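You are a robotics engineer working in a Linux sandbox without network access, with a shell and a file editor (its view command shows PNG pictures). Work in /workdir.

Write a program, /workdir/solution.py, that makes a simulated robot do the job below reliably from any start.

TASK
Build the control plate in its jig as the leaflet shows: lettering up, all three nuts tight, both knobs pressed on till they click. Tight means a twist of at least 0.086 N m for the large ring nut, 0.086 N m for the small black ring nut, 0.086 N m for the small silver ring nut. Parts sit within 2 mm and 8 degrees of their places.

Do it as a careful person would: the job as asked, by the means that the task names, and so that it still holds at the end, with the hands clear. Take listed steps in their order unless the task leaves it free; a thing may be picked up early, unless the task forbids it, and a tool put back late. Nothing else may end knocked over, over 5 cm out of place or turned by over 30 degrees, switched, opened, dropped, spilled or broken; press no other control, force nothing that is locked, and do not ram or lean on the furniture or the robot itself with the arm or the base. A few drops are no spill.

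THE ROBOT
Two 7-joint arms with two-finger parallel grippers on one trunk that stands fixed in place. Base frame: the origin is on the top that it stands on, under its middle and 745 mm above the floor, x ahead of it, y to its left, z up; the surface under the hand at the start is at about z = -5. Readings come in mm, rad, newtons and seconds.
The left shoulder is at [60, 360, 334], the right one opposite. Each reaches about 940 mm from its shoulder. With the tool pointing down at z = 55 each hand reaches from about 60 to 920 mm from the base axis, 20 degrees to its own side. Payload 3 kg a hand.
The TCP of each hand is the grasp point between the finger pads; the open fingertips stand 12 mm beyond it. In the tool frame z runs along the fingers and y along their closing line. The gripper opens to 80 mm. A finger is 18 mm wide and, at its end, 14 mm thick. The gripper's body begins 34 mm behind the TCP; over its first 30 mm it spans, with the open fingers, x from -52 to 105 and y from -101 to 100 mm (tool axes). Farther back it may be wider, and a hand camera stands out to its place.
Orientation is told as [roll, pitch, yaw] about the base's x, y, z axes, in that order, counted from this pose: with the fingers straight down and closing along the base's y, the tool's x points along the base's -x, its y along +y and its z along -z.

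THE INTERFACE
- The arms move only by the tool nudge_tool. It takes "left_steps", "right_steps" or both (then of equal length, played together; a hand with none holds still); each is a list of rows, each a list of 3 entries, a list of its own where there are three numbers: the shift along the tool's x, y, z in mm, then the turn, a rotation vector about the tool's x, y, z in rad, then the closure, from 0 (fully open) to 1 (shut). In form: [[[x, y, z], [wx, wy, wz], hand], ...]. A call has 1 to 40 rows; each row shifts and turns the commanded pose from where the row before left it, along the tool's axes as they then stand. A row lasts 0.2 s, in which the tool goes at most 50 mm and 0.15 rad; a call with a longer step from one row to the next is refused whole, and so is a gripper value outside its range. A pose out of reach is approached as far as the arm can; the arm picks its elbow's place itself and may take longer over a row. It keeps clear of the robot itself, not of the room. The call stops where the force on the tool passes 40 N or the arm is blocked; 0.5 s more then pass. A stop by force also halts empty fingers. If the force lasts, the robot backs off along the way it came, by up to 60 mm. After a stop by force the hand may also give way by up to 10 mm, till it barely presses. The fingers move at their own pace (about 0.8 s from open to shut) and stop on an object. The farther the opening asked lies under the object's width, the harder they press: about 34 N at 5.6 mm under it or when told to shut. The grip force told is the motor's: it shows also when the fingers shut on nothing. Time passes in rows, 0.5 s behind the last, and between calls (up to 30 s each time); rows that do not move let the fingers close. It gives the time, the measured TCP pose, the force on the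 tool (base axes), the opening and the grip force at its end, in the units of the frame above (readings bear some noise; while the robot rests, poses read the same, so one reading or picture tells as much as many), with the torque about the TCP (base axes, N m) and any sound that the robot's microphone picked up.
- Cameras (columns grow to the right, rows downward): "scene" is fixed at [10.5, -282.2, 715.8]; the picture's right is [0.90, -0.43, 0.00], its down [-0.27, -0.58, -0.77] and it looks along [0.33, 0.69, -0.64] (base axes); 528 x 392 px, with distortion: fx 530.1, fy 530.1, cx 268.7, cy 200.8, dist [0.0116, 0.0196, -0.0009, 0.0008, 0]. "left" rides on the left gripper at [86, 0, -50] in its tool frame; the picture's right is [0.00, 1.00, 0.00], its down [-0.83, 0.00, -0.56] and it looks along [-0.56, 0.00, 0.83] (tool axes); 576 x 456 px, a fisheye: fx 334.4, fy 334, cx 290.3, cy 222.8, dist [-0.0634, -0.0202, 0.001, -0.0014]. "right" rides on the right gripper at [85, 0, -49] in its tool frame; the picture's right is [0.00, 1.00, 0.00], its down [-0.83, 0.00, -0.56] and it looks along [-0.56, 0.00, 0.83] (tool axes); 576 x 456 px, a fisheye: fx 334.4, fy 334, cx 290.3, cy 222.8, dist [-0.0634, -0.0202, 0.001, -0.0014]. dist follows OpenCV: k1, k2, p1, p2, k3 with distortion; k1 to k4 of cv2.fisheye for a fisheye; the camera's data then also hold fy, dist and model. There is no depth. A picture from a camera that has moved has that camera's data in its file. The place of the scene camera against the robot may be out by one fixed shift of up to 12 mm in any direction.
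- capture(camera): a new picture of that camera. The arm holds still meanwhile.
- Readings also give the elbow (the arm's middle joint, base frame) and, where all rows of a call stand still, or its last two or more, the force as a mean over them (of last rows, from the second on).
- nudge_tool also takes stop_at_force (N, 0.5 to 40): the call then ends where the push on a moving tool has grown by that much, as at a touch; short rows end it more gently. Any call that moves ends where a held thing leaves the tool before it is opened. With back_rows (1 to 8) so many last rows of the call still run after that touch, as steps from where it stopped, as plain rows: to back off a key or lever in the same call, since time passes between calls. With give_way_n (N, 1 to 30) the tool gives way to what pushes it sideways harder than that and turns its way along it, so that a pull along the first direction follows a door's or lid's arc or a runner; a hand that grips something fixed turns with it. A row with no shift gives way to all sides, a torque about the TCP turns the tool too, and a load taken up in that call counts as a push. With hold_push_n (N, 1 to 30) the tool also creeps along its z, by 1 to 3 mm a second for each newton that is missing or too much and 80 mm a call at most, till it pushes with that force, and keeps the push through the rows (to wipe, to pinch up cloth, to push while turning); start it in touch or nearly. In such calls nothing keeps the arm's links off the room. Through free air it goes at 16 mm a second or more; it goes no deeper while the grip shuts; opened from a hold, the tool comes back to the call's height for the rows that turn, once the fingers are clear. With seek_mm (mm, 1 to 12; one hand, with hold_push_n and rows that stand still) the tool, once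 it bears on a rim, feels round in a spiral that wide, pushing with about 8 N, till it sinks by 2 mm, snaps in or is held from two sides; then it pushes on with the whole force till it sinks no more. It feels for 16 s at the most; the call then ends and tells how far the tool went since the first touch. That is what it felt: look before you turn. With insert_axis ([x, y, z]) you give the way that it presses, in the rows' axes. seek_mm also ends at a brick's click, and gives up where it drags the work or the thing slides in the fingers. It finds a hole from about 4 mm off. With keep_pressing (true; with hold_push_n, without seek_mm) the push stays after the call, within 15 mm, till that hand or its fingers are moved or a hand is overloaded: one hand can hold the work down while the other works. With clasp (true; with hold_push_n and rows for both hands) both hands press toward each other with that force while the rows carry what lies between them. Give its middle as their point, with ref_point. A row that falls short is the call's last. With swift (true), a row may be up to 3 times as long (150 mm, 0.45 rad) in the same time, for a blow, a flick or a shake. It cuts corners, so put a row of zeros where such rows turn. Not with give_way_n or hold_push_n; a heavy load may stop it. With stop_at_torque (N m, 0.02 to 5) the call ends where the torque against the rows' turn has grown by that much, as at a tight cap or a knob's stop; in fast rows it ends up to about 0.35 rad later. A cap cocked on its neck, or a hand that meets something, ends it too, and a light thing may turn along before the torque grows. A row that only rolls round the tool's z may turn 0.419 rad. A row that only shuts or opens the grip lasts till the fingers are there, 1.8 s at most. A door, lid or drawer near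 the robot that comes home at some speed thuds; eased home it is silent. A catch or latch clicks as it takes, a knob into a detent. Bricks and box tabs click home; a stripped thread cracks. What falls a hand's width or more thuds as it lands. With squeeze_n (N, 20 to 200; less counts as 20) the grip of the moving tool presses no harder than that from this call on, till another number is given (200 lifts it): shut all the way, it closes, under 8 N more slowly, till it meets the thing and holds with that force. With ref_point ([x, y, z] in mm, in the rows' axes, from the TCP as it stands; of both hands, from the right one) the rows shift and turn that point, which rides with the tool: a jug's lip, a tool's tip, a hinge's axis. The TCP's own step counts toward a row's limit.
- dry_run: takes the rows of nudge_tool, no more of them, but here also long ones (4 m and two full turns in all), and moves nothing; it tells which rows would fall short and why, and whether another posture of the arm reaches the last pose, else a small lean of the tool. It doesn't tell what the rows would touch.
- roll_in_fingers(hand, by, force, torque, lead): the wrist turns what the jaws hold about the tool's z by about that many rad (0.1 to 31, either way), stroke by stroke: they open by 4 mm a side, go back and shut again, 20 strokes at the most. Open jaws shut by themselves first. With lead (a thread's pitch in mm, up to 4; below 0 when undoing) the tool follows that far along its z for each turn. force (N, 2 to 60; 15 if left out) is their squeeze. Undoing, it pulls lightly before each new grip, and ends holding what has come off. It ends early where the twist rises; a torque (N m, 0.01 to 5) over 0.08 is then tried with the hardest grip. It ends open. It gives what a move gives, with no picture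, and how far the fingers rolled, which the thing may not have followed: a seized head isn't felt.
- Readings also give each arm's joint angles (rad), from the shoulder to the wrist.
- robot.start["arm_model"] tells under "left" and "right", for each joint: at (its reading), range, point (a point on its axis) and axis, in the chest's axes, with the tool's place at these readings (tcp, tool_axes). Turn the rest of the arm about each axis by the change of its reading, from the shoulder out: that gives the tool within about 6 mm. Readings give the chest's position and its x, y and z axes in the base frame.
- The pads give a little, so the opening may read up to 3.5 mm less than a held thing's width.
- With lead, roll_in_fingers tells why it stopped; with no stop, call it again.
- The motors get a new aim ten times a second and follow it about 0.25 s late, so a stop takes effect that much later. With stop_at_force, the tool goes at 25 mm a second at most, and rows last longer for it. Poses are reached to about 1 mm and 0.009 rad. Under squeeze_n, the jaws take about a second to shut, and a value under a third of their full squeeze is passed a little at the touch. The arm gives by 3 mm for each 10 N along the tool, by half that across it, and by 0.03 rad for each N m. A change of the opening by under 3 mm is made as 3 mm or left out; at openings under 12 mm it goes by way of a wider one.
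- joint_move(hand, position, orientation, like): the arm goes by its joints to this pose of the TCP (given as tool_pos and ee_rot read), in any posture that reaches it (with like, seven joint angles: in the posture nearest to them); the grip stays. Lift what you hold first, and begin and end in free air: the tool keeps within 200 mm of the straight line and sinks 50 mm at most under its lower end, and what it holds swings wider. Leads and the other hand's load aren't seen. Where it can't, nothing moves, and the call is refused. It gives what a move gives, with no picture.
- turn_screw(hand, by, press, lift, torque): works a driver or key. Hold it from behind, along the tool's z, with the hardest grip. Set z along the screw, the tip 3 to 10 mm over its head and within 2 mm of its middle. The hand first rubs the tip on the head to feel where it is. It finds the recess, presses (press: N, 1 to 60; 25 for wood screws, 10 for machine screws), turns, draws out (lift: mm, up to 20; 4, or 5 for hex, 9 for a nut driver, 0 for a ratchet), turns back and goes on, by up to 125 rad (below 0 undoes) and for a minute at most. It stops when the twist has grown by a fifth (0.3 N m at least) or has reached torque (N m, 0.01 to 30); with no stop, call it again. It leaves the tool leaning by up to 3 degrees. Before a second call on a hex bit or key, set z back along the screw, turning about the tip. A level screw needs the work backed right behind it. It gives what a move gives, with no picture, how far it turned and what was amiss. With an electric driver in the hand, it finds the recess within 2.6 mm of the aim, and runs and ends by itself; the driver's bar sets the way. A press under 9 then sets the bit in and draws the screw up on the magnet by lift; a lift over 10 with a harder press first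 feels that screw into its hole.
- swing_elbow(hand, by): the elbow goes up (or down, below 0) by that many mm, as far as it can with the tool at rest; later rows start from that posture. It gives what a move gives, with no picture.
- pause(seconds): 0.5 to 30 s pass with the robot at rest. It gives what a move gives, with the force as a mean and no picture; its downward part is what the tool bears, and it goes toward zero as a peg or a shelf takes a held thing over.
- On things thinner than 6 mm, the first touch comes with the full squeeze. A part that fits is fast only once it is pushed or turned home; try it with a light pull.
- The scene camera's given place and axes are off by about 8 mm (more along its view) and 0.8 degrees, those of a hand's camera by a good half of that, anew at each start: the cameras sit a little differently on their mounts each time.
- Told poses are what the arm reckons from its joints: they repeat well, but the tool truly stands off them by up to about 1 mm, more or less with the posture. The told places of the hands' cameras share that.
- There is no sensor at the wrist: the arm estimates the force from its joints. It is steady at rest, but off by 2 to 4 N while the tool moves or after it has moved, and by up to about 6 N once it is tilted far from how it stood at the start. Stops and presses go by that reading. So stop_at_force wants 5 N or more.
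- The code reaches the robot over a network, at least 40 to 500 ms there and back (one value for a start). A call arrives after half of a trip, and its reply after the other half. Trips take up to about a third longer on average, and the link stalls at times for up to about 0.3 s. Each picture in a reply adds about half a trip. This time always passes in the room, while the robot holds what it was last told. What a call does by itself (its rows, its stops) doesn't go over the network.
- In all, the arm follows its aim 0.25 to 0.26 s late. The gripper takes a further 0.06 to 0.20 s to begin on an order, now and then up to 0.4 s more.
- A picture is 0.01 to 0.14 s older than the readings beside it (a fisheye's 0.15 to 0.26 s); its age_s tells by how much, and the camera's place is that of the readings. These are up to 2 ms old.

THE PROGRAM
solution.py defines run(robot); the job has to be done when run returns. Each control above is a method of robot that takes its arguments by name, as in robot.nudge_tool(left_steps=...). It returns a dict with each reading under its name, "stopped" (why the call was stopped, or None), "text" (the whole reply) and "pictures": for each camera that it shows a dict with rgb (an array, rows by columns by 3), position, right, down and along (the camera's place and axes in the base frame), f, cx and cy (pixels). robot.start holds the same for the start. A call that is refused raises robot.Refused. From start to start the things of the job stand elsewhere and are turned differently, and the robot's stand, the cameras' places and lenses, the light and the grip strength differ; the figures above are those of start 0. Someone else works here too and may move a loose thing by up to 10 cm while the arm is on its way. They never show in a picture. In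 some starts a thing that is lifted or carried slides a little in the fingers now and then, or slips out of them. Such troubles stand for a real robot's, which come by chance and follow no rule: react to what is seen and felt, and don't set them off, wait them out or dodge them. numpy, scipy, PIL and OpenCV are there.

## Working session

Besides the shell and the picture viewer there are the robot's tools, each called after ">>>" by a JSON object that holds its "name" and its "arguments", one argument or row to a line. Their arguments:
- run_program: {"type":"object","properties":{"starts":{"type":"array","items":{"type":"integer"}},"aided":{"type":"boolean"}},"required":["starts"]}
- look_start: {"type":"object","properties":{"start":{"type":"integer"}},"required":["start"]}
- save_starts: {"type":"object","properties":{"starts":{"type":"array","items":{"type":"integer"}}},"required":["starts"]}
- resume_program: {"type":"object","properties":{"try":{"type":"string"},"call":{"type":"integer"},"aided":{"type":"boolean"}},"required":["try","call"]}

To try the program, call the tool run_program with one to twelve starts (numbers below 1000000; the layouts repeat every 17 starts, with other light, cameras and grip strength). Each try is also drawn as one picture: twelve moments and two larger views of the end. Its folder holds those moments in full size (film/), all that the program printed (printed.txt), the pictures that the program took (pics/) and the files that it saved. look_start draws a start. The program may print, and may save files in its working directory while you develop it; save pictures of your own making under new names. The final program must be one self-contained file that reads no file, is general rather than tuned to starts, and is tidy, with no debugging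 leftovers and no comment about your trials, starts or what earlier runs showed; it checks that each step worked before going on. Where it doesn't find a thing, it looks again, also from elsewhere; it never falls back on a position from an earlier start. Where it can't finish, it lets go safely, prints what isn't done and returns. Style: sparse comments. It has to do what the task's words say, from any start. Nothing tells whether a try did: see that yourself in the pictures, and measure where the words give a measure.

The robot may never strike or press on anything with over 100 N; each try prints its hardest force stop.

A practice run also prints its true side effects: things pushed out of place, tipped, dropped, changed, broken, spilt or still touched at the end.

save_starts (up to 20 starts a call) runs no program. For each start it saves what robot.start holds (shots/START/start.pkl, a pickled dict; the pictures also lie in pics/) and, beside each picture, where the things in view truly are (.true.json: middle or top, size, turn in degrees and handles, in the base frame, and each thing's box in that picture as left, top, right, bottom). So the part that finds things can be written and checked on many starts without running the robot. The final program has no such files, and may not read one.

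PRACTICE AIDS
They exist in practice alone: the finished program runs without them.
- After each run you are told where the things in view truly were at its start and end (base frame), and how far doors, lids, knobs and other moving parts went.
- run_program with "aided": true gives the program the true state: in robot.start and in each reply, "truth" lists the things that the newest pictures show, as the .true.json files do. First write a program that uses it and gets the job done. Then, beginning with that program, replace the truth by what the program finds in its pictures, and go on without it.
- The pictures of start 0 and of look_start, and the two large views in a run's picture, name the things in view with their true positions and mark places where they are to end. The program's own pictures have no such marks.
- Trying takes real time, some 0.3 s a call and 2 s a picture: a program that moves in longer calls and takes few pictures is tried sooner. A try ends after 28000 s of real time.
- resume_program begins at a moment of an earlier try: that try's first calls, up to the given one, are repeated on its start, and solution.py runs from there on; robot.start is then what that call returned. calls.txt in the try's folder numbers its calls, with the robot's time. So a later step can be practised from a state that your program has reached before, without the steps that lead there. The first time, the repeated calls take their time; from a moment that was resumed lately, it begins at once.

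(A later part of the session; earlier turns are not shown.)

```bash
cd /workdir && cat src/p7.py; cat dev/spy.py d.sh r.sh lr.sh lg.sh
```

```text
# ---------------------------------------------------------------- the job

OVERVIEWS = [Pose([400, 330, 340], downward(0, 0.6)), Pose([330, 170, 340], downward(0, 0.4)),
             Pose([330, 380, 340], downward(-0.8, 0.2))]
TWISTS, THREAD = (0.12, 0.105, 0.095), 0.75


def aimed(target, yaw, lean, distance):
    """The tool pose at which the camera sees a point from that far, clear of the fingers."""
    R = downward(yaw, lean)
    return Pose(target - R @ (distance * np.array([-0.43, 0, 0.903]) + [86, 0, -50]), R)


class Job(Bench):
    def __init__(self, robot):
        super().__init__()
        self.robot, self.arm = robot, Arm(robot, self.room)
        self.eye = Eye(robot, self.arm)

    def look_at(self, target, distance, lean, opening=60, unlike=None):
        """A picture of a point from a handy side; with unlike, from another side than that view."""
        options = []
        for yaw, other, extra in product(ANY_WAY[::2], (-0.15, 0.1, 0.35, 0.6, 0.85), (0, 35, 90)):
            pose = aimed(target, yaw, other, distance + extra)
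            if self.room.clear(hand_points(opening), [pose], 13) and pose.p[2] > self.jig.p[2] + 62:
                alike = 0 if unlike is None else 8 * max(0, pose.R[:, 1] @ unlike.tool.R[:, 1])
                options.append((self.room.effort(pose) + 6 * abs(other - lean) + extra / 10 + alike, pose))
        for cost, pose in sorted(options, key=first)[:6]:
            with suppress(OutOfReach):
                self.arm.visit(pose, opening=opening)
                return self.eye.look()
        raise OutOfReach("there is no view of %s" % target.round())

    def park_right_arm(self):
        start = told_pose(self.robot.start, "right")
        high, aside = Pose([*start.p[:2], 420], start.R), Pose([480, -380, 420], start.R)
        self.robot.nudge_tool(right_steps=rows_between(start, high, 0, 40) + rows_between(high, aside, 0, 40))

    def survey(self):
        """Finds the jig, the leaflet and the parts that have no place of their own."""
        self.park_right_arm()
        leftmost = (ball_centres(self.arm.q[None])[0, :, 1] + RADII).max()
        self.room.add("wall", Pose(), [-900, max(525, leftmost + 18), -100], [900, 2000, 1500])
        wide = next((view for view in self.wide_views(None) if self.find_jig(view)), None)
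        if wide is None:
            raise Lost("the jig is not in sight")
        self.eye.balance(wide, self.jig)
        self.set_leaflet(self.spot_leaflet(wide))
        for part in self.parts:
            self.set_part(part, part.home and self.jig @ part.home)
        for part in self.parts:
            if part.pose is None:
                self.search(part, wide)

    def find_jig(self, wide):
        """Measures the jig from close by, and with it how the camera sits on the hand."""
        jig, score = self.spot_jig(wide)
        if score < 0.6:
            return False
        self.set_jig(jig.raised(10))
        self.set_leaflet(jig @ Pose([0, 110, -BOARD_DROP]))
        views = [self.look_at(jig([0, 0, JIG_TOP]), 175, 0.6, 40)]
        views.append(self.look_at(jig([0, 0, JIG_TOP]), 160, 0.35, 14, views[0]))
        self.eye.find_pads(views + [wide])
        jig = self.spot_jig(wide)[0]
        jigs = [fit(view, JIG, jig, LEVEL, (), (12, 8, 5, 3))[0] for view in views]
        scores = self.eye.calibrate(views + [wide], jigs)
        self.set_jig(fit(views[1], JIG, jigs[1], LEVEL)[0])
        return min(scores) > 0.5

    def wide_views(self, near):
        if near is not None:
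            with suppress(OutOfReach):
                view = self.look_at(near, 230, 0.35, 80)
                yield view
                yield self.look_at(near, 230, 0.1, 80, view)
        for pose in OVERVIEWS:
            with suppress(OutOfReach):
                self.arm.visit(pose, opening=80)
                yield self.eye.look()

    def search(self, part, *views):
        """Looks for a part from afar, then from close by wherever it may be."""
        near, radius = (self.jig.p, 600) if part.last_seen is None else (part.last_seen, 120)
        tried = []
        for view in chain(views, self.wide_views(part.last_seen)):
            guesses = []
            for strength, place in self.leads(view, part, near, radius, 3 if part.kind in ("pot", "plate") else 12):
                pose, score = self.recognise(view, part, place)
                if not self.is_post(part, pose):
                    guesses.append((score + 0.4 * strength, pose(part.shape.middle)))
            if part.home:
                guesses.append((self.refine(view, part, self.jig @ part.home)[1] + 0.2, self.jig(part.home(part.shape.middle))))
            fresh = (middle for _, middle in sorted(guesses, key=first, reverse=True)
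                     if all(norm(middle - point) > 10 for point in tried))
            for middle in islice(fresh, 2):
                tried.append(middle)
                with suppress(OutOfReach):
                    if self.inspect(part, middle):
                        return
            radius *= 1.5
        raise Lost("the %s is nowhere to be seen" % part.name)

    def inspect(self, part, near):
        """Looks closely for a part near a point, from a second side too unless the first look settles it."""
        view = self.look_at(near, 120 + part.shape.radius, -0.15)
        pose, score = self.identify(view, part, near)
        if norm((self.jig(part.seat.p) - near)[:2]) < 35 and self.seated(view, part, score - 0.1):
            return True
        if self.accept(view, part, pose, score, 0.64):
            return True
        other = self.look_at(near, 120 + part.shape.radius, -0.15, unlike=view)
        fits = [fit(view, part.shape, start, part.freedom(RESTING), self.others(part), also=[other])
                for start in (pose, self.identify(other, part, near)[0])]
        pose, score = self.resolve([view, other], part, near)
        return self.accept(view, part, *max(fits + [(pose, score - 0.05)], key=second), 0.5)

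    def accept(self, view, part, pose, score, enough=None):
        """Notes a fit as the part's pose if the picture bears it out, else notes the part as lost."""
        good = (score > (enough or (0.47 if part.kind == "nut" else 0.4)) and not self.is_post(part, pose)
                and shows_colour(view, part.shape, pose, part.colour))
        self.set_part(part, pose if good else None)
        return good

    def seated(self, view, part, rival=0.0):
        pose, score, proud = self.over_seat(view, part)
        good = self.accept(view, part, pose, score * (score > rival and proud < part.slack))
        part.proud = proud if good else None
        return good

    def arrival(self, part, transfer, tool):
        """The hand's poses at the end of a transfer."""
        last = self.jig @ transfer.goal @ tool
        return [last.raised(transfer.height)] + (Planner(self.room, self.jig, part).turns(last) if transfer.final else [last])

    def pick(self, part, transfer):
        """Takes a part; returns the hand's pose in its frame."""
        arm, planned, grip = self.arm, part.pose, transfer.grip
        self.set_part(part, None)
        arrival = self.arrival(part, transfer, grip.tool)
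        loaded = np.vstack([hand_points(grip.width), grip.tool.inv(part.shape.hull)])
        way = arm.low_way(planned.raised(LIFT) @ grip.tool, arrival, loaded, 0)
        self.set_part(part, planned)
        arm.visit(planned @ grip.clear, planned @ grip.tool, *(way and way + arrival), opening=grip.width + GAP)
        view = self.eye.look()
        pose, score = self.refine(view, part, planned)
        if not self.accept(view, part, pose, score) or norm(pose.R - planned.R) > 0.4 or norm(pose.p - planned.p) > 7:
            raise Trouble("the %s is not where it was" % part.name)
        arm.line(pose @ grip.clear)
        grasp = pose @ grip.tool
        if not arm.reaches(grasp):
            raise OutOfReach("the %s is out of reach that way" % part.name)
        self.set_part(part, None)
        spare = self.room.distance(grasp(grid([-9, 9], [-10, 10], [12]))).min()
        if spare < 1.6:
            touched = arm.feel(grasp @ Pose([0, 0, 3.5]))
            if touched and arm.pose.p[2] < grasp.p[2] + 2:
                arm.nudge(rows_between(arm.aim, arm.aim.raised(0.3), arm.closure, 1))
        else:
            arm.feel(grasp)
        if norm(arm.pose.p - grasp.p) > 4:
            arm.line(pose @ grip.clear)
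            raise OutOfReach("the fingers met something beside the %s" % part.name)
        arm.jaws(0, 25)
        arm.load = grip.tool.inv(part.shape.hull)
        if abs(arm.opening - grip.width + 0.5) > 3:
            self.let_go(grip.width + GAP, norm(grip.tool.p - grip.clear.p))
            raise Trouble("the grip on the %s is not as planned" % part.name)
        tool = pose.inv @ arm.pose
        tool = tool @ Pose([0, tool.inv(grip.tool.p)[1], 0])
        arm.line(arm.aim.raised(LIFT))
        return tool

    def let_go(self, opening, back):
        """Opens the fingers and draws them back, as far as the arm can."""
        arm = self.arm
        arm.jaws(min(opening, 80))
        arm.load = NOTHING
        for share in (1, 0.8, 0.6, 0.3):
            with suppress(OutOfReach):
                return arm.line(arm.aim @ Pose([0, 0, -share * back]))

    def in_hand(self, view, part, tool):
        """Measures the hand's pose in the frame of the part that it holds."""
        held, pad = view.tool @ tool.inv, view.tool @ Pose([0, 0, 6])
        twirls = np.r_[-0.4:0.41:0.2] if part.kind in ("pot", "switch") else [0]
        fits = [fit(view, part.shape, held, part.freedom([.5, .5, .3, .002, .002, .01]))]
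        starts = [pad @ Pose(R=ry(swing)) @ pad.inv @ held @ Pose(R=rz(twirl))
                  for swing in np.r_[-0.6:0.61:0.1] for twirl in twirls]
        shifts = grid(np.r_[-7:7.1:0.7], [0], np.r_[-4:8.1:0.7]) @ view.tool.R.T
        for _, start in scan(view, part.shape, starts, shifts, 2)[:4]:
            axes = np.c_[np.cross(view.tool.R[:, 1], start.R[:, 2]), view.tool.R[:, 1], start.R[:, 2]]
            pose, score = fit(view, part.shape, start, [2, .5, 2, .003, .1, .003 + max(twirls) / 8], axes=axes)
            fits.append((pose, score - 0.07))
        pose, score = max(fits, key=second)
        if score < 0.4:
            raise Trouble("the %s does not sit in the fingers as it should" % part.name)
        return pose.inv @ view.tool

    def put(self, part, transfer, tool):
        """Sets the held part down, looking anew before each try."""
        arm, goal, height = self.arm, transfer.goal, transfer.height
        arm.bring(*self.arrival(part, transfer, tool))
        slack = part.slack if transfer.final else 4.0
        for attempt in range(4):
            view = self.eye.look()
            if abs(arm.opening - transfer.grip.width + 0.5) > 3:
                raise Trouble("the %s has slipped" % part.name)
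            tool = self.in_hand(view, part, tool)
            jig = self.refit_jig(view, (part.shape, view.tool @ tool.inv)) if transfer.final else self.jig
            target = jig @ goal @ tool
            arm.line(target.raised(height - 2), 0.3)
            if not arm.reaches(target):
                raise OutOfReach("the place of the %s is out of reach that way" % part.name)
            arm.feel(target.raised(-3), 6)
            if attempt and arm.pose.p[2] - target.p[2] > slack:
                arm.nudge(arm.still(3), hold_push_n=8, seek_mm=2, insert_axis=(-arm.pose.R[2]).tolist())
            if arm.pose.p[2] - target.p[2] < slack:
                return tool
            arm.line(target.raised(height))
        raise Trouble("the %s does not go into its place" % part.name)

    def carry(self, part, to_seat=True):
        """One transfer of a part."""
        arm, transfer = self.arm, self.planner(part).plan(part.pose, to_seat=to_seat)
        if transfer is None:
            raise Lost("the hand cannot get at the %s" % part.name)
        arm.leave()
        doubtful = part.pose @ transfer.grip.tool
        try:
            tool = self.pick(part, transfer)
            doubtful, arm.sounds = self.jig @ transfer.goal @ transfer.grip.tool, ""
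            tool = self.put(part, transfer, tool)
        except OutOfReach:
            part.barred.append(doubtful)
            raise
        pose, arm.load = arm.pose @ tool.inv, NOTHING
        part.last_seen = pose(part.shape.middle)
        if transfer.final and part.kind == "nut":
            self.catch_thread(part, tool.inv.p)
        self.let_go(transfer.grip.width + GAP, norm(transfer.grip.tool.p - transfer.grip.clear.p))
        view = self.eye.look()
        if not (self.seated(view, part) if transfer.final else self.accept(view, part, *self.refine(view, part, pose))):
            raise Trouble("the %s did not stay where it was put" % part.name)

    def catch_thread(self, nut, centre):
        """Turns the held nut as far as the wrist goes, under a light push."""
        count = int(Planner(self.room, self.jig, nut).stroke(self.arm.aim)[0] / 0.2)
        self.arm.nudge([[[0, 0, 0], [0, 0, 0.2], 1.0]] * max(count, 1), hold_push_n=4, ref_point=[*centre[:2], 0])

    def hover(self, part, height, opening):
        """Holds the hand upright over a seated part and measures it; returns the hand's pose at that height on it."""
        arm, planner = self.arm, Planner(self.room, self.jig, part)
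        poses = [Pose(part.pose.p + [0, 0, height], downward(yaw)) for yaw in ANY_WAY]
        pose = min(poses, key=lambda p: planner.effort(p) + planner.effort(p.raised(22)) + 0.3 * norm(p.R - arm.aim.R)
                   + (2 * planner.stroke(p)[1] if part.kind == "nut" else 0))
        try:
            arm.shift(pose.raised(22), *planner.turns(pose), opening=opening)
        except OutOfReach:
            part.barred.append(pose)
            raise
        if not self.seated(self.eye.look(), part):
            raise Trouble("the %s is not on its place" % part.name)
        return Pose(part.pose.p + [0, 0, height], pose.R)

    def roll(self, angle, twist):
        reply = self.arm.note(self.robot.roll_in_fingers(hand="left", by=angle, force=15, torque=twist, lead=THREAD))
        self.arm.closure = float(1 - self.arm.opening / 80)
        return reply["fingers rolled"], "twist" in (reply["stopped"] or "")

    def tighten(self, nut):
        """Rolls a nut down its thread, centring the hand anew now and then, till it withstands the twist twice."""
        arm, width, idle = self.arm, nut.holds[0].width, 0.0
        for _ in range(16):
            pose = self.hover(nut, 13, width + GAP)
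            angle = float(np.clip(2 * PI * nut.proud / THREAD + 4, 8, 16))
            pose = pose.raised(max(0, angle / (2 * PI) * THREAD - nut.proud))
            arm.line(pose.raised(20), 0.5)
            if arm.feel(pose) and arm.pose.p[2] > pose.p[2] + 2:
                raise Trouble("the fingers met something beside the %s" % nut.name)
            if nut.proud > 4:
                arm.jaws(0, 25)
                self.catch_thread(nut, [0, 0])
            # Once the nut is down and no stop comes, the fingers slip: less twist is asked.
            twist = TWISTS[min(int(idle / 14), len(TWISTS) - 1)]
            rolled, tight = self.roll(angle, twist)
            tight = tight and self.roll(1.5, twist)[1]
            idle += rolled * (nut.proud < 1.5)
            arm.line(arm.aim.raised(20))
            if tight and self.seated(self.eye.look(), nut) and nut.proud < 2:
                return
        raise Lost("the %s does not get tight" % nut.name)

    def press(self, knob):
        """Presses a knob with the shut fingertips, harder and harder, till it clicks."""
        arm = self.arm
        if "snap" not in arm.sounds:
            pose = self.hover(knob, knob.shape.high[2] + 12, 0)
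            arm.line(pose.raised(10), 0.5)
            arm.feel(pose.raised(-4))
            for push in (20, 30):
                if "snap" not in arm.sounds:
                    arm.nudge(arm.still(8), hold_push_n=push)
            if "snap" not in arm.sounds:
                arm.nudge([[[0, 0, 0.3], [0, 0, 0], 1.0]] * 40, stop_at_force=33)
            arm.line(pose.raised(22), guard=40)
        if "snap" not in arm.sounds:
            raise Trouble("the %s did not click" % knob.name)

    def secure(self, part):
        return not self.gets_barred(part) or self.carry(part, to_seat=False)

    def build(self, part):
        if part.proud is None:
            self.carry(part)
        if part.proud is not None and part.round:
            (self.tighten if part.kind == "nut" else self.press)(part)
        return part.proud is not None

    def persist(self, step, part):
        """Repeats a step till it tells that it is done, finding the part anew where a mishap has moved it."""
        for _ in range(14):
            try:
                if part.pose is None:
                    self.search(part)
                if step(part):
                    return
            except (Trouble, self.robot.Refused) as why:
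                if len(self.arm.load):
                    with suppress(Trouble):
                        self.set_aside(part)
                if isinstance(why, Lost):
                    raise
                print("Trying again: %s." % why)
        raise Lost("the %s could not be fitted" % part.name)

    def set_aside(self, part):
        """Frees the hand after a mishap; what it still holds is set down by touch on an open place."""
        arm = self.arm
        arm.jaws(0, 25)
        if arm.opening > 2:
            held = arm.aim(arm.load)
            foot = np.r_[(held.min(0) + held.max(0))[:2] / 2, arm.aim(arm.points)[:, 2].min()]
            places = self.jig([part.home.p] if part.kind == "plate" else grid(np.r_[-200:261:10], np.r_[-60:61:10], [0]))
            costs = norm(places - foot, axis=1) / 60 - self.room.distance(places + [0, 0, 70], 70.0)
            poses = [arm.aim.moved(place - foot).raised(12) for place in places[np.argsort(costs)[:8]]]
            with suppress(Trouble):
                arm.bring(min(poses, key=self.room.effort))
        if arm.opening > 2:
            arm.feel(arm.aim.raised(-45))
        part.last_seen = self.on_ground(arm.pose.p)
        self.let_go(arm.opening + GAP, 30)


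def run(robot):
    job = Job(robot)
    left = list(job.parts)
    try:
        job.survey()
        for part in job.parts:
            if part.kind == "pot":
                job.persist(job.secure, part)
        while left:
            job.persist(job.build, left[0])
            left.pop(0)
    except (Trouble, robot.Refused) as why:
        print("Stopped: %s. Not fitted: %s." % (why, ", ".join(part.name for part in left)))
    with suppress(Trouble, robot.Refused):
        job.arm.visit(OVERVIEWS[0])

import pickle, time
np.set_printoptions(precision=3,suppress=True,linewidth=200)
class Spy:
    def __init__(s,robot):
        s.r=robot; s.start=robot.start; s.Refused=robot.Refused; s.n=0; s.f=open('log.txt','w'); s.last=robot.start; s.meta={0:s.slim(robot.start)}; s.T={}
        s.tr(robot.start); s.t0=time.time()
    def slim(s,r): return {k:v for k,v in r.items() if k.startswith('left_') or k in('truth','time_s')}
    def tr(s,r):
        for t in r.get('truth') or []: s.T[t['name']]=t
    def log(s,*a): builtins.print(*a,file=s.f,flush=True)
    def __getattr__(s,name):
        def call(**k):
            d={a:(np.round(b,3).tolist() if a not in('hand','camera') and not isinstance(b,bool) else b) for a,b in k.items() if not a.endswith('steps') and a!='hand'}
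            for a in k:
                if a.endswith('steps'): d[a[0]]=(len(k[a]),np.sum([r[0] for r in k[a]],0).round(1).tolist(),np.sum([r[1] for r in k[a]],0).round(3).tolist(),round(k[a][-1][2],2))
            try: r=getattr(s.r,name)(**k)
            except s.r.Refused as e:
                s.log('   REFUSED',name,d,e,'from',s.last['left_joint angles']); raise
            s.n+=1; s.tr(r)
            if name=='dry_run':
                if 'short' in r['text']: s.log(s.n,'dry',d,r['text'])
            elif name=='capture':
                s.meta[s.n]=dict(s.slim(s.last),truth=r.get('truth')); s.log(s.n,'capture',d)
                pickle.dump(dict(s.meta[s.n],pictures=r['pictures']),open('c%03d.pkl'%s.n,'wb'))
            else:
                s.last=r
                extra=[l for l in r['text'].split('\n') if not l.startswith(('left_','right_','chest','time_s','left joints allow','right joints allow'))]
                s.log(s.n,name,d,'->t',r['time_s'],'p',r['left_tool_pos'],r['left_ee_rot'],'F',r['left_ft_force'],'T',r['left_ft_torque'][2],'w',r['left_opening'],r['left_finger_force'],'q',np.round(r['left_joint angles'],2).tolist(),*extra)
            return r
        return call
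TN={'toggle switch':'toggle switch','blue pot':'blue volume pot','green pot':'green tone pot','plate':'brass control plate','large nut':'large ring nut','black nut':'small black ring nut','silver nut':'small silver ring nut','black knob':'black dome knob','cream knob':'cream dome knob'}
def true_jig(T):
    j=T['alloy jig']; return Pose([*j['centre'][:2],j['foot_top_z'][0]],rz(np.radians(j['yaw'])))
def true_foot(T):
    l=T['control plate leaflet']; return Pose([*l['centre'][:2],l['foot_top_z'][0]],rz(np.radians(l['yaw'])))@Pose([0,-97,0])
def true_pose(T,part):
    t=T[TN[part.name]]; P=Pose([*t['centre'][:2],t['foot_top_z'][0]],rz(np.radians(t['yaw'])))
    return P@Pose([0,3.2,0]) if part.kind=='pot' else P

import builtins
def pd(A,B): d=A.inv@B; return np.r_[d.p,np.degrees(rotvec(d.R))].round(1).tolist()
def desc(P):
    R=P.R; lean=np.degrees(np.arctan2(R[2,0],-R[2,2])); yaw=np.degrees(np.arctan2(-R[0,1],R[1,1])); return '(%.0f %.0f %.0f y%.0f l%.0f)'%(*P.p,yaw,lean)
SPY=[None]; JOB=[None]; EV=[]
def L(*a): SPY[0].log('   ##',*a)
def print(*a): builtins.print('[%d]'%SPY[0].n,*a); L('PRINT',*a)
def pk(P): return None if P is None else (P.p,P.R)
def hook(cls,name,after):
    f=getattr(cls,name); static=isinstance(cls.__dict__.get(name),staticmethod)
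    def g(*a,**k):
        r=f(*a,**k)
        try: after(r,*a)
        except Exception as e: L('HOOK FAILED',name,repr(e))
        return r
    setattr(cls,name,staticmethod(g) if static else g)
def tr(part):
    t=SPY[0].T.get(TN[part.name]); return '' if t is None else 'TRUE %s y%s t%s %s'%(t['centre'],t['yaw'],t['tilt'],t['foot_top_z'])
def state(job):
    if job.jig is not None: pickle.dump(dict(cal=[pk(m) for m in (job.eye.told_mount,job.eye.mount,job.jig,job.foot)],parts=[pk(p.pose) for p in job.parts],proud=[p.proud for p in job.parts],gain=job.eye.gain),open('s%03d.pkl'%SPY[0].n,'wb'))
def _look(v,eye): v.n=SPY[0].n
hook(Eye,'look',_look)
def _cal(r,eye,views,jigs):
    L('cal',np.round(r,2),(eye.mount.p-eye.told_mount.p).round(1),rotvec(eye.mount.R@eye.told_mount.R.T)); pickle.dump([pk(m) for m in (eye.told_mount,eye.mount,fit(views[1],JIG,jigs[1],LEVEL)[0])],open('cal.pkl','wb'))
hook(Eye,'calibrate',_cal)
def _plan(t,pl,pose,*a):
    if a: return
    job,part=JOB[0],pl.part
    state(job); L('PLAN',part.name,*([None] if t is None else ['cost %.1f w %.1f'%(t.cost,t.grip.width),t.grip.tool.p.round(),desc(part.pose@t.grip.tool),desc(job.jig@t.goal@t.grip.tool),t.final,t.goal.p.round(),'tilt %.0f'%np.degrees(t.goal.tilt)]))
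hook(Planner,'plan',_plan)
hook(Bench,'resolve',lambda r,job,views,part,near: L('resolve',[v.n for v in views],'%.2f'%r[1],r[0].p.round(1),'tilt %.0f'%np.degrees(r[0].tilt)))
_fit=fit; FITS=[]
def fit(view,shape,pose,spread,*a,**k):
    P,s=_fit(view,shape,pose,spread,*a,**k); FITS.append(round(s,2)); return P,s
def _bel(r,job,view,part,pose,score,*a):
    L('seen' if r else 'NOTSEEN',part.name,'c%d'%view.n,round(score,2),pose.p.round(1),'yaw %.1f tilt %.1f'%(np.degrees(pose.yaw),np.degrees(pose.tilt)),tr(part)); EV.append(('seen',view.n,part.name,pk(pose),score,r))
hook(Job,'accept',_bel)
hook(Bench,'over_seat',lambda r,job,view,part: L('over_seat',part.name,'score %.2f proud %.1f'%r[1:]))
def _ih(r,job,view,part,tool): L('in hand',part.name,pd(tool,r),FITS[-4:],tr(part)); EV.append(('hand',view.n,part.name,pk(tool),pk(r)))
hook(Job,'in_hand',_ih)
LJ=[None]
hook(Bench,'refit_jig',lambda r,job,*a: (L('jig',pd(job.jig,r),FITS[-1]),LJ.__setitem__(0,r)))
hook(Job,'put',lambda r,job,part,t,tool: L('put',part.name,pd(LJ[0]@t.goal if t.final else job.jig@t.goal,job.arm.pose@r.inv)))
hook(Job,'build',lambda r,job,part: r and (L('BUILT',part.name,tr(part)),state(job)))
hook(Job,'__init__',lambda r,job,robot: JOB.__setitem__(0,job))
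_run=run
def run(robot):
    SPY[0]=Spy(robot)
    try: _run(SPY[0])
    finally: pickle.dump(EV,open('ev.pkl','wb'))
    JOB[0].eye.look(); print('real %.0f s'%(time.time()-SPY[0].t0))
cd /workdir; cat src/p?.py dev/spy.py $1 > solution.py; python3 -m py_compile solution.py
# r.sh RUN N BUILT [PROUD] [extra.py]: builds a resuming solution.py with the state inlined
cd /workdir; python3 - "$@" <<'P'
import sys,pickle,numpy as np
run,n,built=sys.argv[1],int(sys.argv[2]),int(sys.argv[3]); proud=sys.argv[4] if len(sys.argv)>4 else 'None'
blob=open('/workdir/runs/%s/s%03d.pkl'%(run,n),'rb').read()
s=open('dev/resume.py').read().replace("pickle.load(open('/workdir/runs/%s/s%03d.pkl'%(run,n),'rb'))","pickle.loads(%r)"%blob)
open('tmp/res.py','w').write(s+"resume(0,0,%d,%s)\n"%(built,proud)+(open(sys.argv[5]).read() if len(sys.argv)>5 else ''))
P
sh d.sh tmp/res.py
# lr.sh RUN FROM TO [WIDTH]
sh /workdir/lg.sh $1 | sed -E "s/'squeeze_n'/sq/; s/'l': //; s/ TRUE/ T/; s/->t [0-9.]+ //; s/,\[-?0\.0[0-9]*,-?0\.0[0-9]*,-?0\.0[0-9]*\],/,/; s/; the commanded pose is now the measured one//; s/\(1 is at the shoulder\)//; s/left hand //" | awk -v a=$2 -v b=$3 '/^[0-9]/{n=$1} n>=a&&n<=b' | cut -c1-${4:-300}
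sed -E "s/'like': \[[^]]*\],? ?//; s/'orientation': \[[^]]*\]//; s/'position': //; s/nudge_tool/N/; s/joint_move/J/; s/'stop_at_force'/sf/; s/stopped in row ([0-9]+) \(left hand\): the force on the tool changed by as much as was asked.*/TOUCH \1/; s/, /,/g" /workdir/runs/$1/log.txt | grep -v "capture"
```

```bash
cd /workdir && sh lr.sh 027_start25 385 470 260 | head -120
```

```text
386 N {sf: 15,(1,[0.8,0.1,0.0],1.0)} p [285.8,124.3,42.4] [0.0,0.0,-1.416] F [-1.0,-0.6,-0.3] T -0.13 w 13.8 23.0 q [0.29,0.51,0.7,2.46,2.26,-0.42,-2.8] head pan,tilt: [0.592,0.92]
388 N {sf: 15,(3,[0.3,0.1,11.7],1.0)} p [285.5,125.6,30.9] [-0.002,0.0,-1.416] F [0.0,-1.4,0.4] T -0.08 w 13.8 22.5 q [0.34,0.52,0.65,2.47,2.22,-0.39,-2.75] head pan,tilt: [0.592,0.92]
   ## in hand black nut [-0.4,-0.0,-0.4,-0.0,-0.0,0.0] [np.float64(0.95),np.float64(0.98),np.float64(0.92),np.float64(0.91)] T [286.0,127.0,21.0] y-82.0 t0 [18.0,24.0]
391 N {sf: 15,(1,[-0.7,0.2,1.8],1.0)} p [286.4,124.8,29.0] [-0.002,0.0,-1.416] F [-1.0,0.3,0.3] T 0.0 w 13.8 21.7 q [0.35,0.53,0.64,2.46,2.22,-0.39,-2.75] head pan,tilt: [0.592,0.92]
393 N {sf: 6,(10,[-0.0,-0.1,11.0],1.0)} p [286.4,124.5,21.4] [0.0,0.0,-1.416] F [-0.8,-0.4,0.5] T -0.07 w 13.8 22.2 q [0.39,0.54,0.61,2.46,2.18,-0.37,-2.71] head pan,tilt: [0.592,0.92] TOUCH 10
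   ## put black nut [0.3,0.3,0.5,-0.0,0.0,-0.2]
394 N {sq: 200,(2,[0,0,0],[0,0,0],0.66)} p [286.5,124.6,21.4] [0.0,0.0,-1.416] F [-0.2,-0.3,-0.1] T -0.06 w 27.8 0.0 q [0.39,0.54,0.61,2.46,2.18,-0.37,-2.71] head pan,tilt: [0.592,0.92]
396 N {sf: 15,(5,[0.0,0.0,-20.0],0.66)} p [286.6,124.9,40.9] [0.0,0.0,-1.416] F [0.1,-0.7,-1.7] T -0.18 w 27.8 0.1 q [0.28,0.51,0.7,2.47,2.24,-0.42,-2.78] head pan,tilt: [0.592,0.92]
   ## seen black nut c397 0.86 [286.3 125.1   8.9] yaw -81.2 tilt 0.1 T [286.0,126.0,12.0] y-82.0 t0 [9.0,15.0]
   ## PLAN black nut cost -1.2 w 14.3 [ 0.  0. 13.] (286 125 22 y-81 l-0) (286 125 21 y-78 l-0) False [240.  -0.   0.] tilt 0
400 N {sf: 15,(15,[0.0,0.0,-59.1],0.66)} p [286.0,124.9,99.6] [0.0,0.0,-1.416] F [-1.0,-0.5,-1.3] T -0.07 w 27.8 0.0 q [0.01,0.43,0.97,2.46,2.43,-0.55,-2.98] head pan,tilt: [0.592,0.92]
401 J {[286.335,125.133,100.37],} p [285.9,124.9,100.4] [0.0,0.0,-1.416] F [-0.4,-0.8,-1.1] T -0.09 w 27.8 0.0 q [0.04,0.41,0.93,2.45,2.47,-0.54,-3.02] head pan,tilt: [0.592,0.92]
403 N {sf: 15,(15,[0.1,0.2,58.5],0.66)} p [286.5,125.2,41.9] [-0.002,0.0,-1.416] F [-0.8,-1.0,1.4] T -0.05 w 27.8 0.1 q [0.3,0.51,0.68,2.46,2.27,-0.41,-2.82] head pan,tilt: [0.592,0.92]
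   ## seen black nut c404 0.86 [286.1 124.6   9. ] yaw -81.2 tilt 0.1 T [286.0,126.0,12.0] y-82.0 t0 [9.0,15.0]
406 N {sf: 7,(17,[-0.5,-0.3,19.9],0.66)} p [286.2,125.1,21.6] [-0.002,0.0,-1.416] F [-0.5,-0.3,1.8] T -0.2 w 27.8 0.1 q [0.39,0.54,0.6,2.46,2.2,-0.36,-2.73] head pan,tilt: [0.592,0.92]
407 N {sq: 25,(2,[0,0,0],[0,0,0],1.0)} p [286.2,125.1,21.6] [-0.002,0.0,-1.416] F [-0.4,-0.4,1.7] T -0.19 w 13.8 22.1 q [0.39,0.54,0.6,2.46,2.2,-0.36,-2.73] head pan,tilt: [0.592,0.92]
409 N {sf: 15,(4,[-0.0,-0.0,-14.0],1.0)} p [286.3,125.4,35.5] [0.0,0.0,-1.416] F [-0.2,-1.2,-1.0] T -0.24 w 13.8 21.5 q [0.32,0.52,0.67,2.47,2.24,-0.4,-2.78] head pan,tilt: [0.592,0.92]
411 N {sf: 15,(2,[-0.0,-0.0,-7.0],1.0)} p [286.2,125.6,42.2] [-0.002,0.0,-1.416] F [-0.4,-0.1,-1.1] T -0.17 w 13.8 21.9 q [0.28,0.51,0.7,2.47,2.26,-0.42,-2.8] head pan,tilt: [0.592,0.92]
413 N {sf: 15,(1,[0.4,-0.3,-0.2],1.0)} p [286.2,125.5,42.9] [-0.001,0.0,-1.365] F [-0.2,0.1,-0.6] T -0.05 w 13.8 21.9 q [0.29,0.5,0.69,2.46,2.27,-0.41,-2.76] head pan,tilt: [0.592,0.92]
415 N {sf: 15,(3,[0.1,-0.1,11.8],1.0)} p [286.2,125.3,31.3] [-0.001,0.0,-1.365] F [-0.8,-0.5,1.5] T -0.06 w 13.8 21.4 q [0.37,0.52,0.61,2.46,2.27,-0.38,-2.76] head pan,tilt: [0.592,0.92]
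   ## in hand black nut [-0.3,0.0,-0.3,-0.0,-0.0,0.0] [np.float64(0.95),np.float64(0.98),np.float64(0.96),np.float64(0.94)] T [286.0,126.0,22.0] y-79.0 t0 [19.0,25.0]
418 N {sf: 15,(1,[-0.1,-0.1,1.8],1.0)} p [286.0,125.1,29.0] [-0.001,0.0,-1.367] F [-0.8,-1.7,1.1] T -0.01 w 13.8 22.3 q [0.38,0.52,0.6,2.46,2.26,-0.37,-2.75] head pan,tilt: [0.592,0.92]
420 N {sf: 6,(10,[0.1,0.0,10.9],1.0)} p [286.0,125.4,21.7] [-0.002,0.0,-1.357] F [-0.8,-1.7,1.0] T -0.01 w 13.8 22.1 q [0.42,0.53,0.57,2.46,2.24,-0.35,-2.71] head pan,tilt: [0.592,0.92] TOUCH 10
   ## put black nut [-0.0,0.1,0.4,-0.0,0.0,0.3]
421 N {sq: 200,(2,[0,0,0],[0,0,0],0.66)} p [286.0,125.4,21.6] [-0.002,0.0,-1.357] F [-0.7,-1.5,0.8] T -0.01 w 27.8 0.0 q [0.42,0.53,0.57,2.46,2.24,-0.35,-2.71] head pan,tilt: [0.592,0.92]
423 N {sf: 15,(5,[0.0,-0.0,-20.0],0.66)} p [285.8,125.2,41.8] [-0.002,0.0,-1.357] F [-0.1,-0.2,-0.5] T -0.05 w 27.8 0.2 q [0.31,0.5,0.67,2.46,2.29,-0.41,-2.77] head pan,tilt: [0.592,0.92]
   ## seen black nut c424 0.88 [285.5 125.    8.7] yaw -77.8 tilt 0.1 T [286.0,126.0,12.0] y-79.0 t0 [9.0,15.0]
   ## PLAN black nut cost -1.1 w 14.3 [ 0.  0. 13.] (286 125 22 y-48 l0) (286 125 21 y-45 l0) False [240.  -0.   0.] tilt 0
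427 N {sf: 15,(15,[0.0,-0.1,-58.7],0.66)} p [285.4,125.5,100.2] [-0.002,0.0,-1.357] F [-1.3,0.3,-1.4] T -0.12 w 27.8 0.1 q [0.04,0.41,0.93,2.45,2.47,-0.54,-2.97] head pan,tilt: [0.592,0.92]
428 J {[285.538,125.005,100.371],} p [286.3,124.6,100.5] [-0.002,0.0,-0.829] F [-1.6,-1.1,-0.5] T -0.07 w 27.8 0.1 q [0.14,0.37,0.81,2.44,2.58,-0.51,-2.56] head pan,tilt: [0.592,0.92]
430 N {sf: 15,(15,[0.3,-0.1,58.7],0.66)} p [285.8,124.7,41.9] [-0.002,0.0,-0.833] F [-0.4,-2.3,0.7] T -0.16 w 27.8 0.1 q [0.36,0.49,0.61,2.44,2.37,-0.39,-2.33] head pan,tilt: [0.592,0.92]
   ## seen black nut c431 0.82 [286.  125.2   8.7] yaw -77.8 tilt 0.1 T [286.0,126.0,12.0] y-79.0 t0 [9.0,15.0]
433 N {sf: 7,(20,[-0.0,0.5,23.5],0.66)} p [285.7,125.3,21.3] [-0.002,0.0,-0.833] F [-0.8,-0.9,1.3] T -0.06 w 27.8 0.0 q [0.45,0.52,0.52,2.44,2.3,-0.34,-2.25] head pan,tilt: [0.592,0.92] TOUCH 20
434 N {(1,[0.0,-0.0,-0.3],0.66)} p [285.7,125.3,21.3] [-0.002,0.0,-0.833] F [-0.9,-0.8,1.1] T -0.06 w 27.8 0.0 q [0.45,0.52,0.52,2.44,2.3,-0.34,-2.25] head pan,tilt: [0.592,0.92]
435 N {sq: 25,(2,[0,0,0],[0,0,0],1.0)} p [285.7,125.2,21.4] [-0.001,0.0,-0.838] F [-1.0,-0.8,0.9] T -0.07 w 13.8 21.6 q [0.45,0.52,0.53,2.44,2.3,-0.34,-2.25] head pan,tilt: [0.592,0.92]
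437 N {sf: 15,(4,[-0.0,-0.0,-14.0],1.0)} p [285.6,125.5,35.9] [0.001,0.0,-0.838] F [-0.8,-0.6,-1.4] T -0.11 w 13.8 21.4 q [0.38,0.5,0.6,2.45,2.33,-0.38,-2.29] head pan,tilt: [0.592,0.92]
439 N {sf: 15,(4,[-0.0,-0.0,-14.0],1.0)} p [285.8,125.5,49.5] [-0.001,0.0,-0.838] F [-0.7,-1.1,-0.7] T -0.1 w 13.8 21.9 q [0.31,0.48,0.66,2.45,2.37,-0.41,-2.33] head pan,tilt: [0.592,0.92]
441 N {sf: 15,(1,[-0.1,0.0,-0.0],1.0)} p [285.7,125.5,49.2] [-0.002,0.0,-0.787] F [-0.5,-0.4,-1.0] T -0.1 w 13.8 22.3 q [0.32,0.48,0.65,2.45,2.38,-0.41,-2.3] head pan,tilt: [0.592,0.92]
443 N {sf: 15,(5,[-0.1,0.0,18.4],1.0)} p [285.2,125.2,31.3] [-0.002,0.0,-0.787] F [-0.5,-1.1,0.4] T -0.13 w 13.8 21.8 q [0.4,0.51,0.57,2.45,2.32,-0.37,-2.22] head pan,tilt: [0.592,0.92]
   ## in hand black nut [-0.0,0.0,-0.1,0.0,0.0,-0.0] [np.float64(0.92),np.float64(0.92),np.float64(0.88),np.float64(0.92)] T [285.0,125.0,22.0] y-77.0 t0 [19.0,25.0]
446 N {sf: 15,(1,[-0.2,0.3,2.1],1.0)} p [285.5,124.7,29.3] [-0.002,0.0,-0.789] F [-0.4,-1.0,2.1] T 0.01 w 13.8 21.7 q [0.41,0.51,0.57,2.45,2.31,-0.36,-2.22] head pan,tilt: [0.592,0.92]
448 N {sf: 6,(10,[0.1,0.3,11.1],1.0)} p [285.2,124.7,21.3] [-0.002,0.0,-0.778] F [-0.9,-0.2,0.4] T -0.21 w 13.8 21.7 q [0.45,0.53,0.53,2.45,2.29,-0.34,-2.18] head pan,tilt: [0.592,0.92] TOUCH 10
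   ## put black nut [0.5,-0.8,0.2,-0.0,-0.0,0.4]
449 N {sq: 200,(2,[0,0,0],[0,0,0],0.66)} p [285.9,125.1,21.3] [-0.002,0.0,-0.778] F [-1.0,-0.4,-0.3] T -0.12 w 27.8 0.0 q [0.44,0.53,0.53,2.44,2.29,-0.35,-2.18] head pan,tilt: [0.592,0.92]
451 N {sf: 15,(5,[-0.0,0.0,-20.0],0.66)} p [285.9,124.8,41.5] [-0.002,0.0,-0.778] F [-0.4,-0.5,-1.0] T -0.13 w 27.8 0.1 q [0.35,0.49,0.63,2.45,2.34,-0.39,-2.24] head pan,tilt: [0.592,0.92]
   ## seen black nut c452 0.75 [285.4 124.2   8.8] yaw -74.4 tilt 0.1 T [285.0,125.0,12.0] y-76.0 t0 [9.0,15.0]
   ## PLAN black nut cost -1.2 w 14.3 [ 0.  0. 13.] (285 124 22 y-59 l-0) (286 125 21 y-56 l-0) False [240.  -0.   0.] tilt 0
455 N {sf: 15,(15,[0.0,-0.1,-59.0],0.66)} p [286.3,125.1,99.8] [0.0,0.0,-0.778] F [0.7,0.3,-0.4] T -0.25 w 27.8 0.1 q [0.08,0.39,0.88,2.44,2.51,-0.52,-2.44] head pan,tilt: [0.592,0.92]
456 J {[285.436,124.285,100.396],} p [285.5,124.5,100.0] [0.0,0.0,-1.04] F [0.4,-1.2,-0.3] T 0.02 w 27.8 0.1 q [0.07,0.4,0.9,2.45,2.5,-0.53,-2.68] head pan,tilt: [0.592,0.92]
458 N {sf: 15,(15,[-0.1,0.0,58.4],0.66)} p [285.4,124.3,42.0] [-0.002,0.0,-1.037] F [-0.2,-1.1,1.4] T 0.04 w 27.8 0.1 q [0.3,0.5,0.68,2.46,2.28,-0.41,-2.44] head pan,tilt: [0.592,0.92]
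   ## seen black nut c459 0.83 [284.8 124.4   8.8] yaw -74.4 tilt 0.1 T [285.0,125.0,12.0] y-76.0 t0 [9.0,15.0]
461 N {sf: 7,(20,[0.4,-0.4,23.6],0.66)} p [285.0,124.1,21.3] [0.0,0.0,-1.038] F [-1.1,-1.1,1.3] T -0.1 w 27.8 0.1 q [0.4,0.54,0.59,2.46,2.2,-0.36,-2.35] head pan,tilt: [0.592,0.92] TOUCH 20
462 N {(1,[0.0,0.0,-0.3],0.66)} p [285.0,124.2,21.3] [0.0,0.0,-1.038] F [-1.1,-0.9,0.9] T -0.1 w 27.8 0.0 q [0.4,0.54,0.59,2.46,2.2,-0.36,-2.35] head pan,tilt: [0.592,0.92]
463 N {sq: 25,(2,[0,0,0],[0,0,0],1.0)} p [285.0,124.2,21.3] [0.0,0.0,-1.03] F [-0.6,-0.9,1.1] T -0.1 w 14.2 21.1 q [0.4,0.54,0.59,2.46,2.2,-0.36,-2.34] head pan,tilt: [0.592,0.92]
465 N {sf: 15,(4,[0.0,0.0,-14.0],1.0)} p [285.0,123.9,35.5] [0.0,0.0,-1.03] F [-0.1,-0.6,-0.8] T -0.3 w 14.2 21.1 q [0.33,0.52,0.66,2.46,2.24,-0.4,-2.39] head pan,tilt: [0.592,0.92]
467 N {sf: 15,(6,[0.0,0.0,-21.0],1.0)} p [285.0,124.6,56.7] [0.0,0.0,-1.03] F [-1.0,0.1,-1.0] T -0.06 w 14.2 20.6 q [0.22,0.48,0.76,2.47,2.31,-0.45,-2.46] head pan,tilt: [0.592,0.92]
469 N {sf: 15,(1,[0.1,1.3,0.1],1.0)} p [286.6,124.7,56.7] [0.0,0.0,-0.979] F [-0.8,-0.3,-0.7] T -0.1 w 14.2 20.8 q [0.23,0.48,0.75,2.46,2.32,-0.45,-2.43] head pan,tilt: [0.592,0.92]
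```

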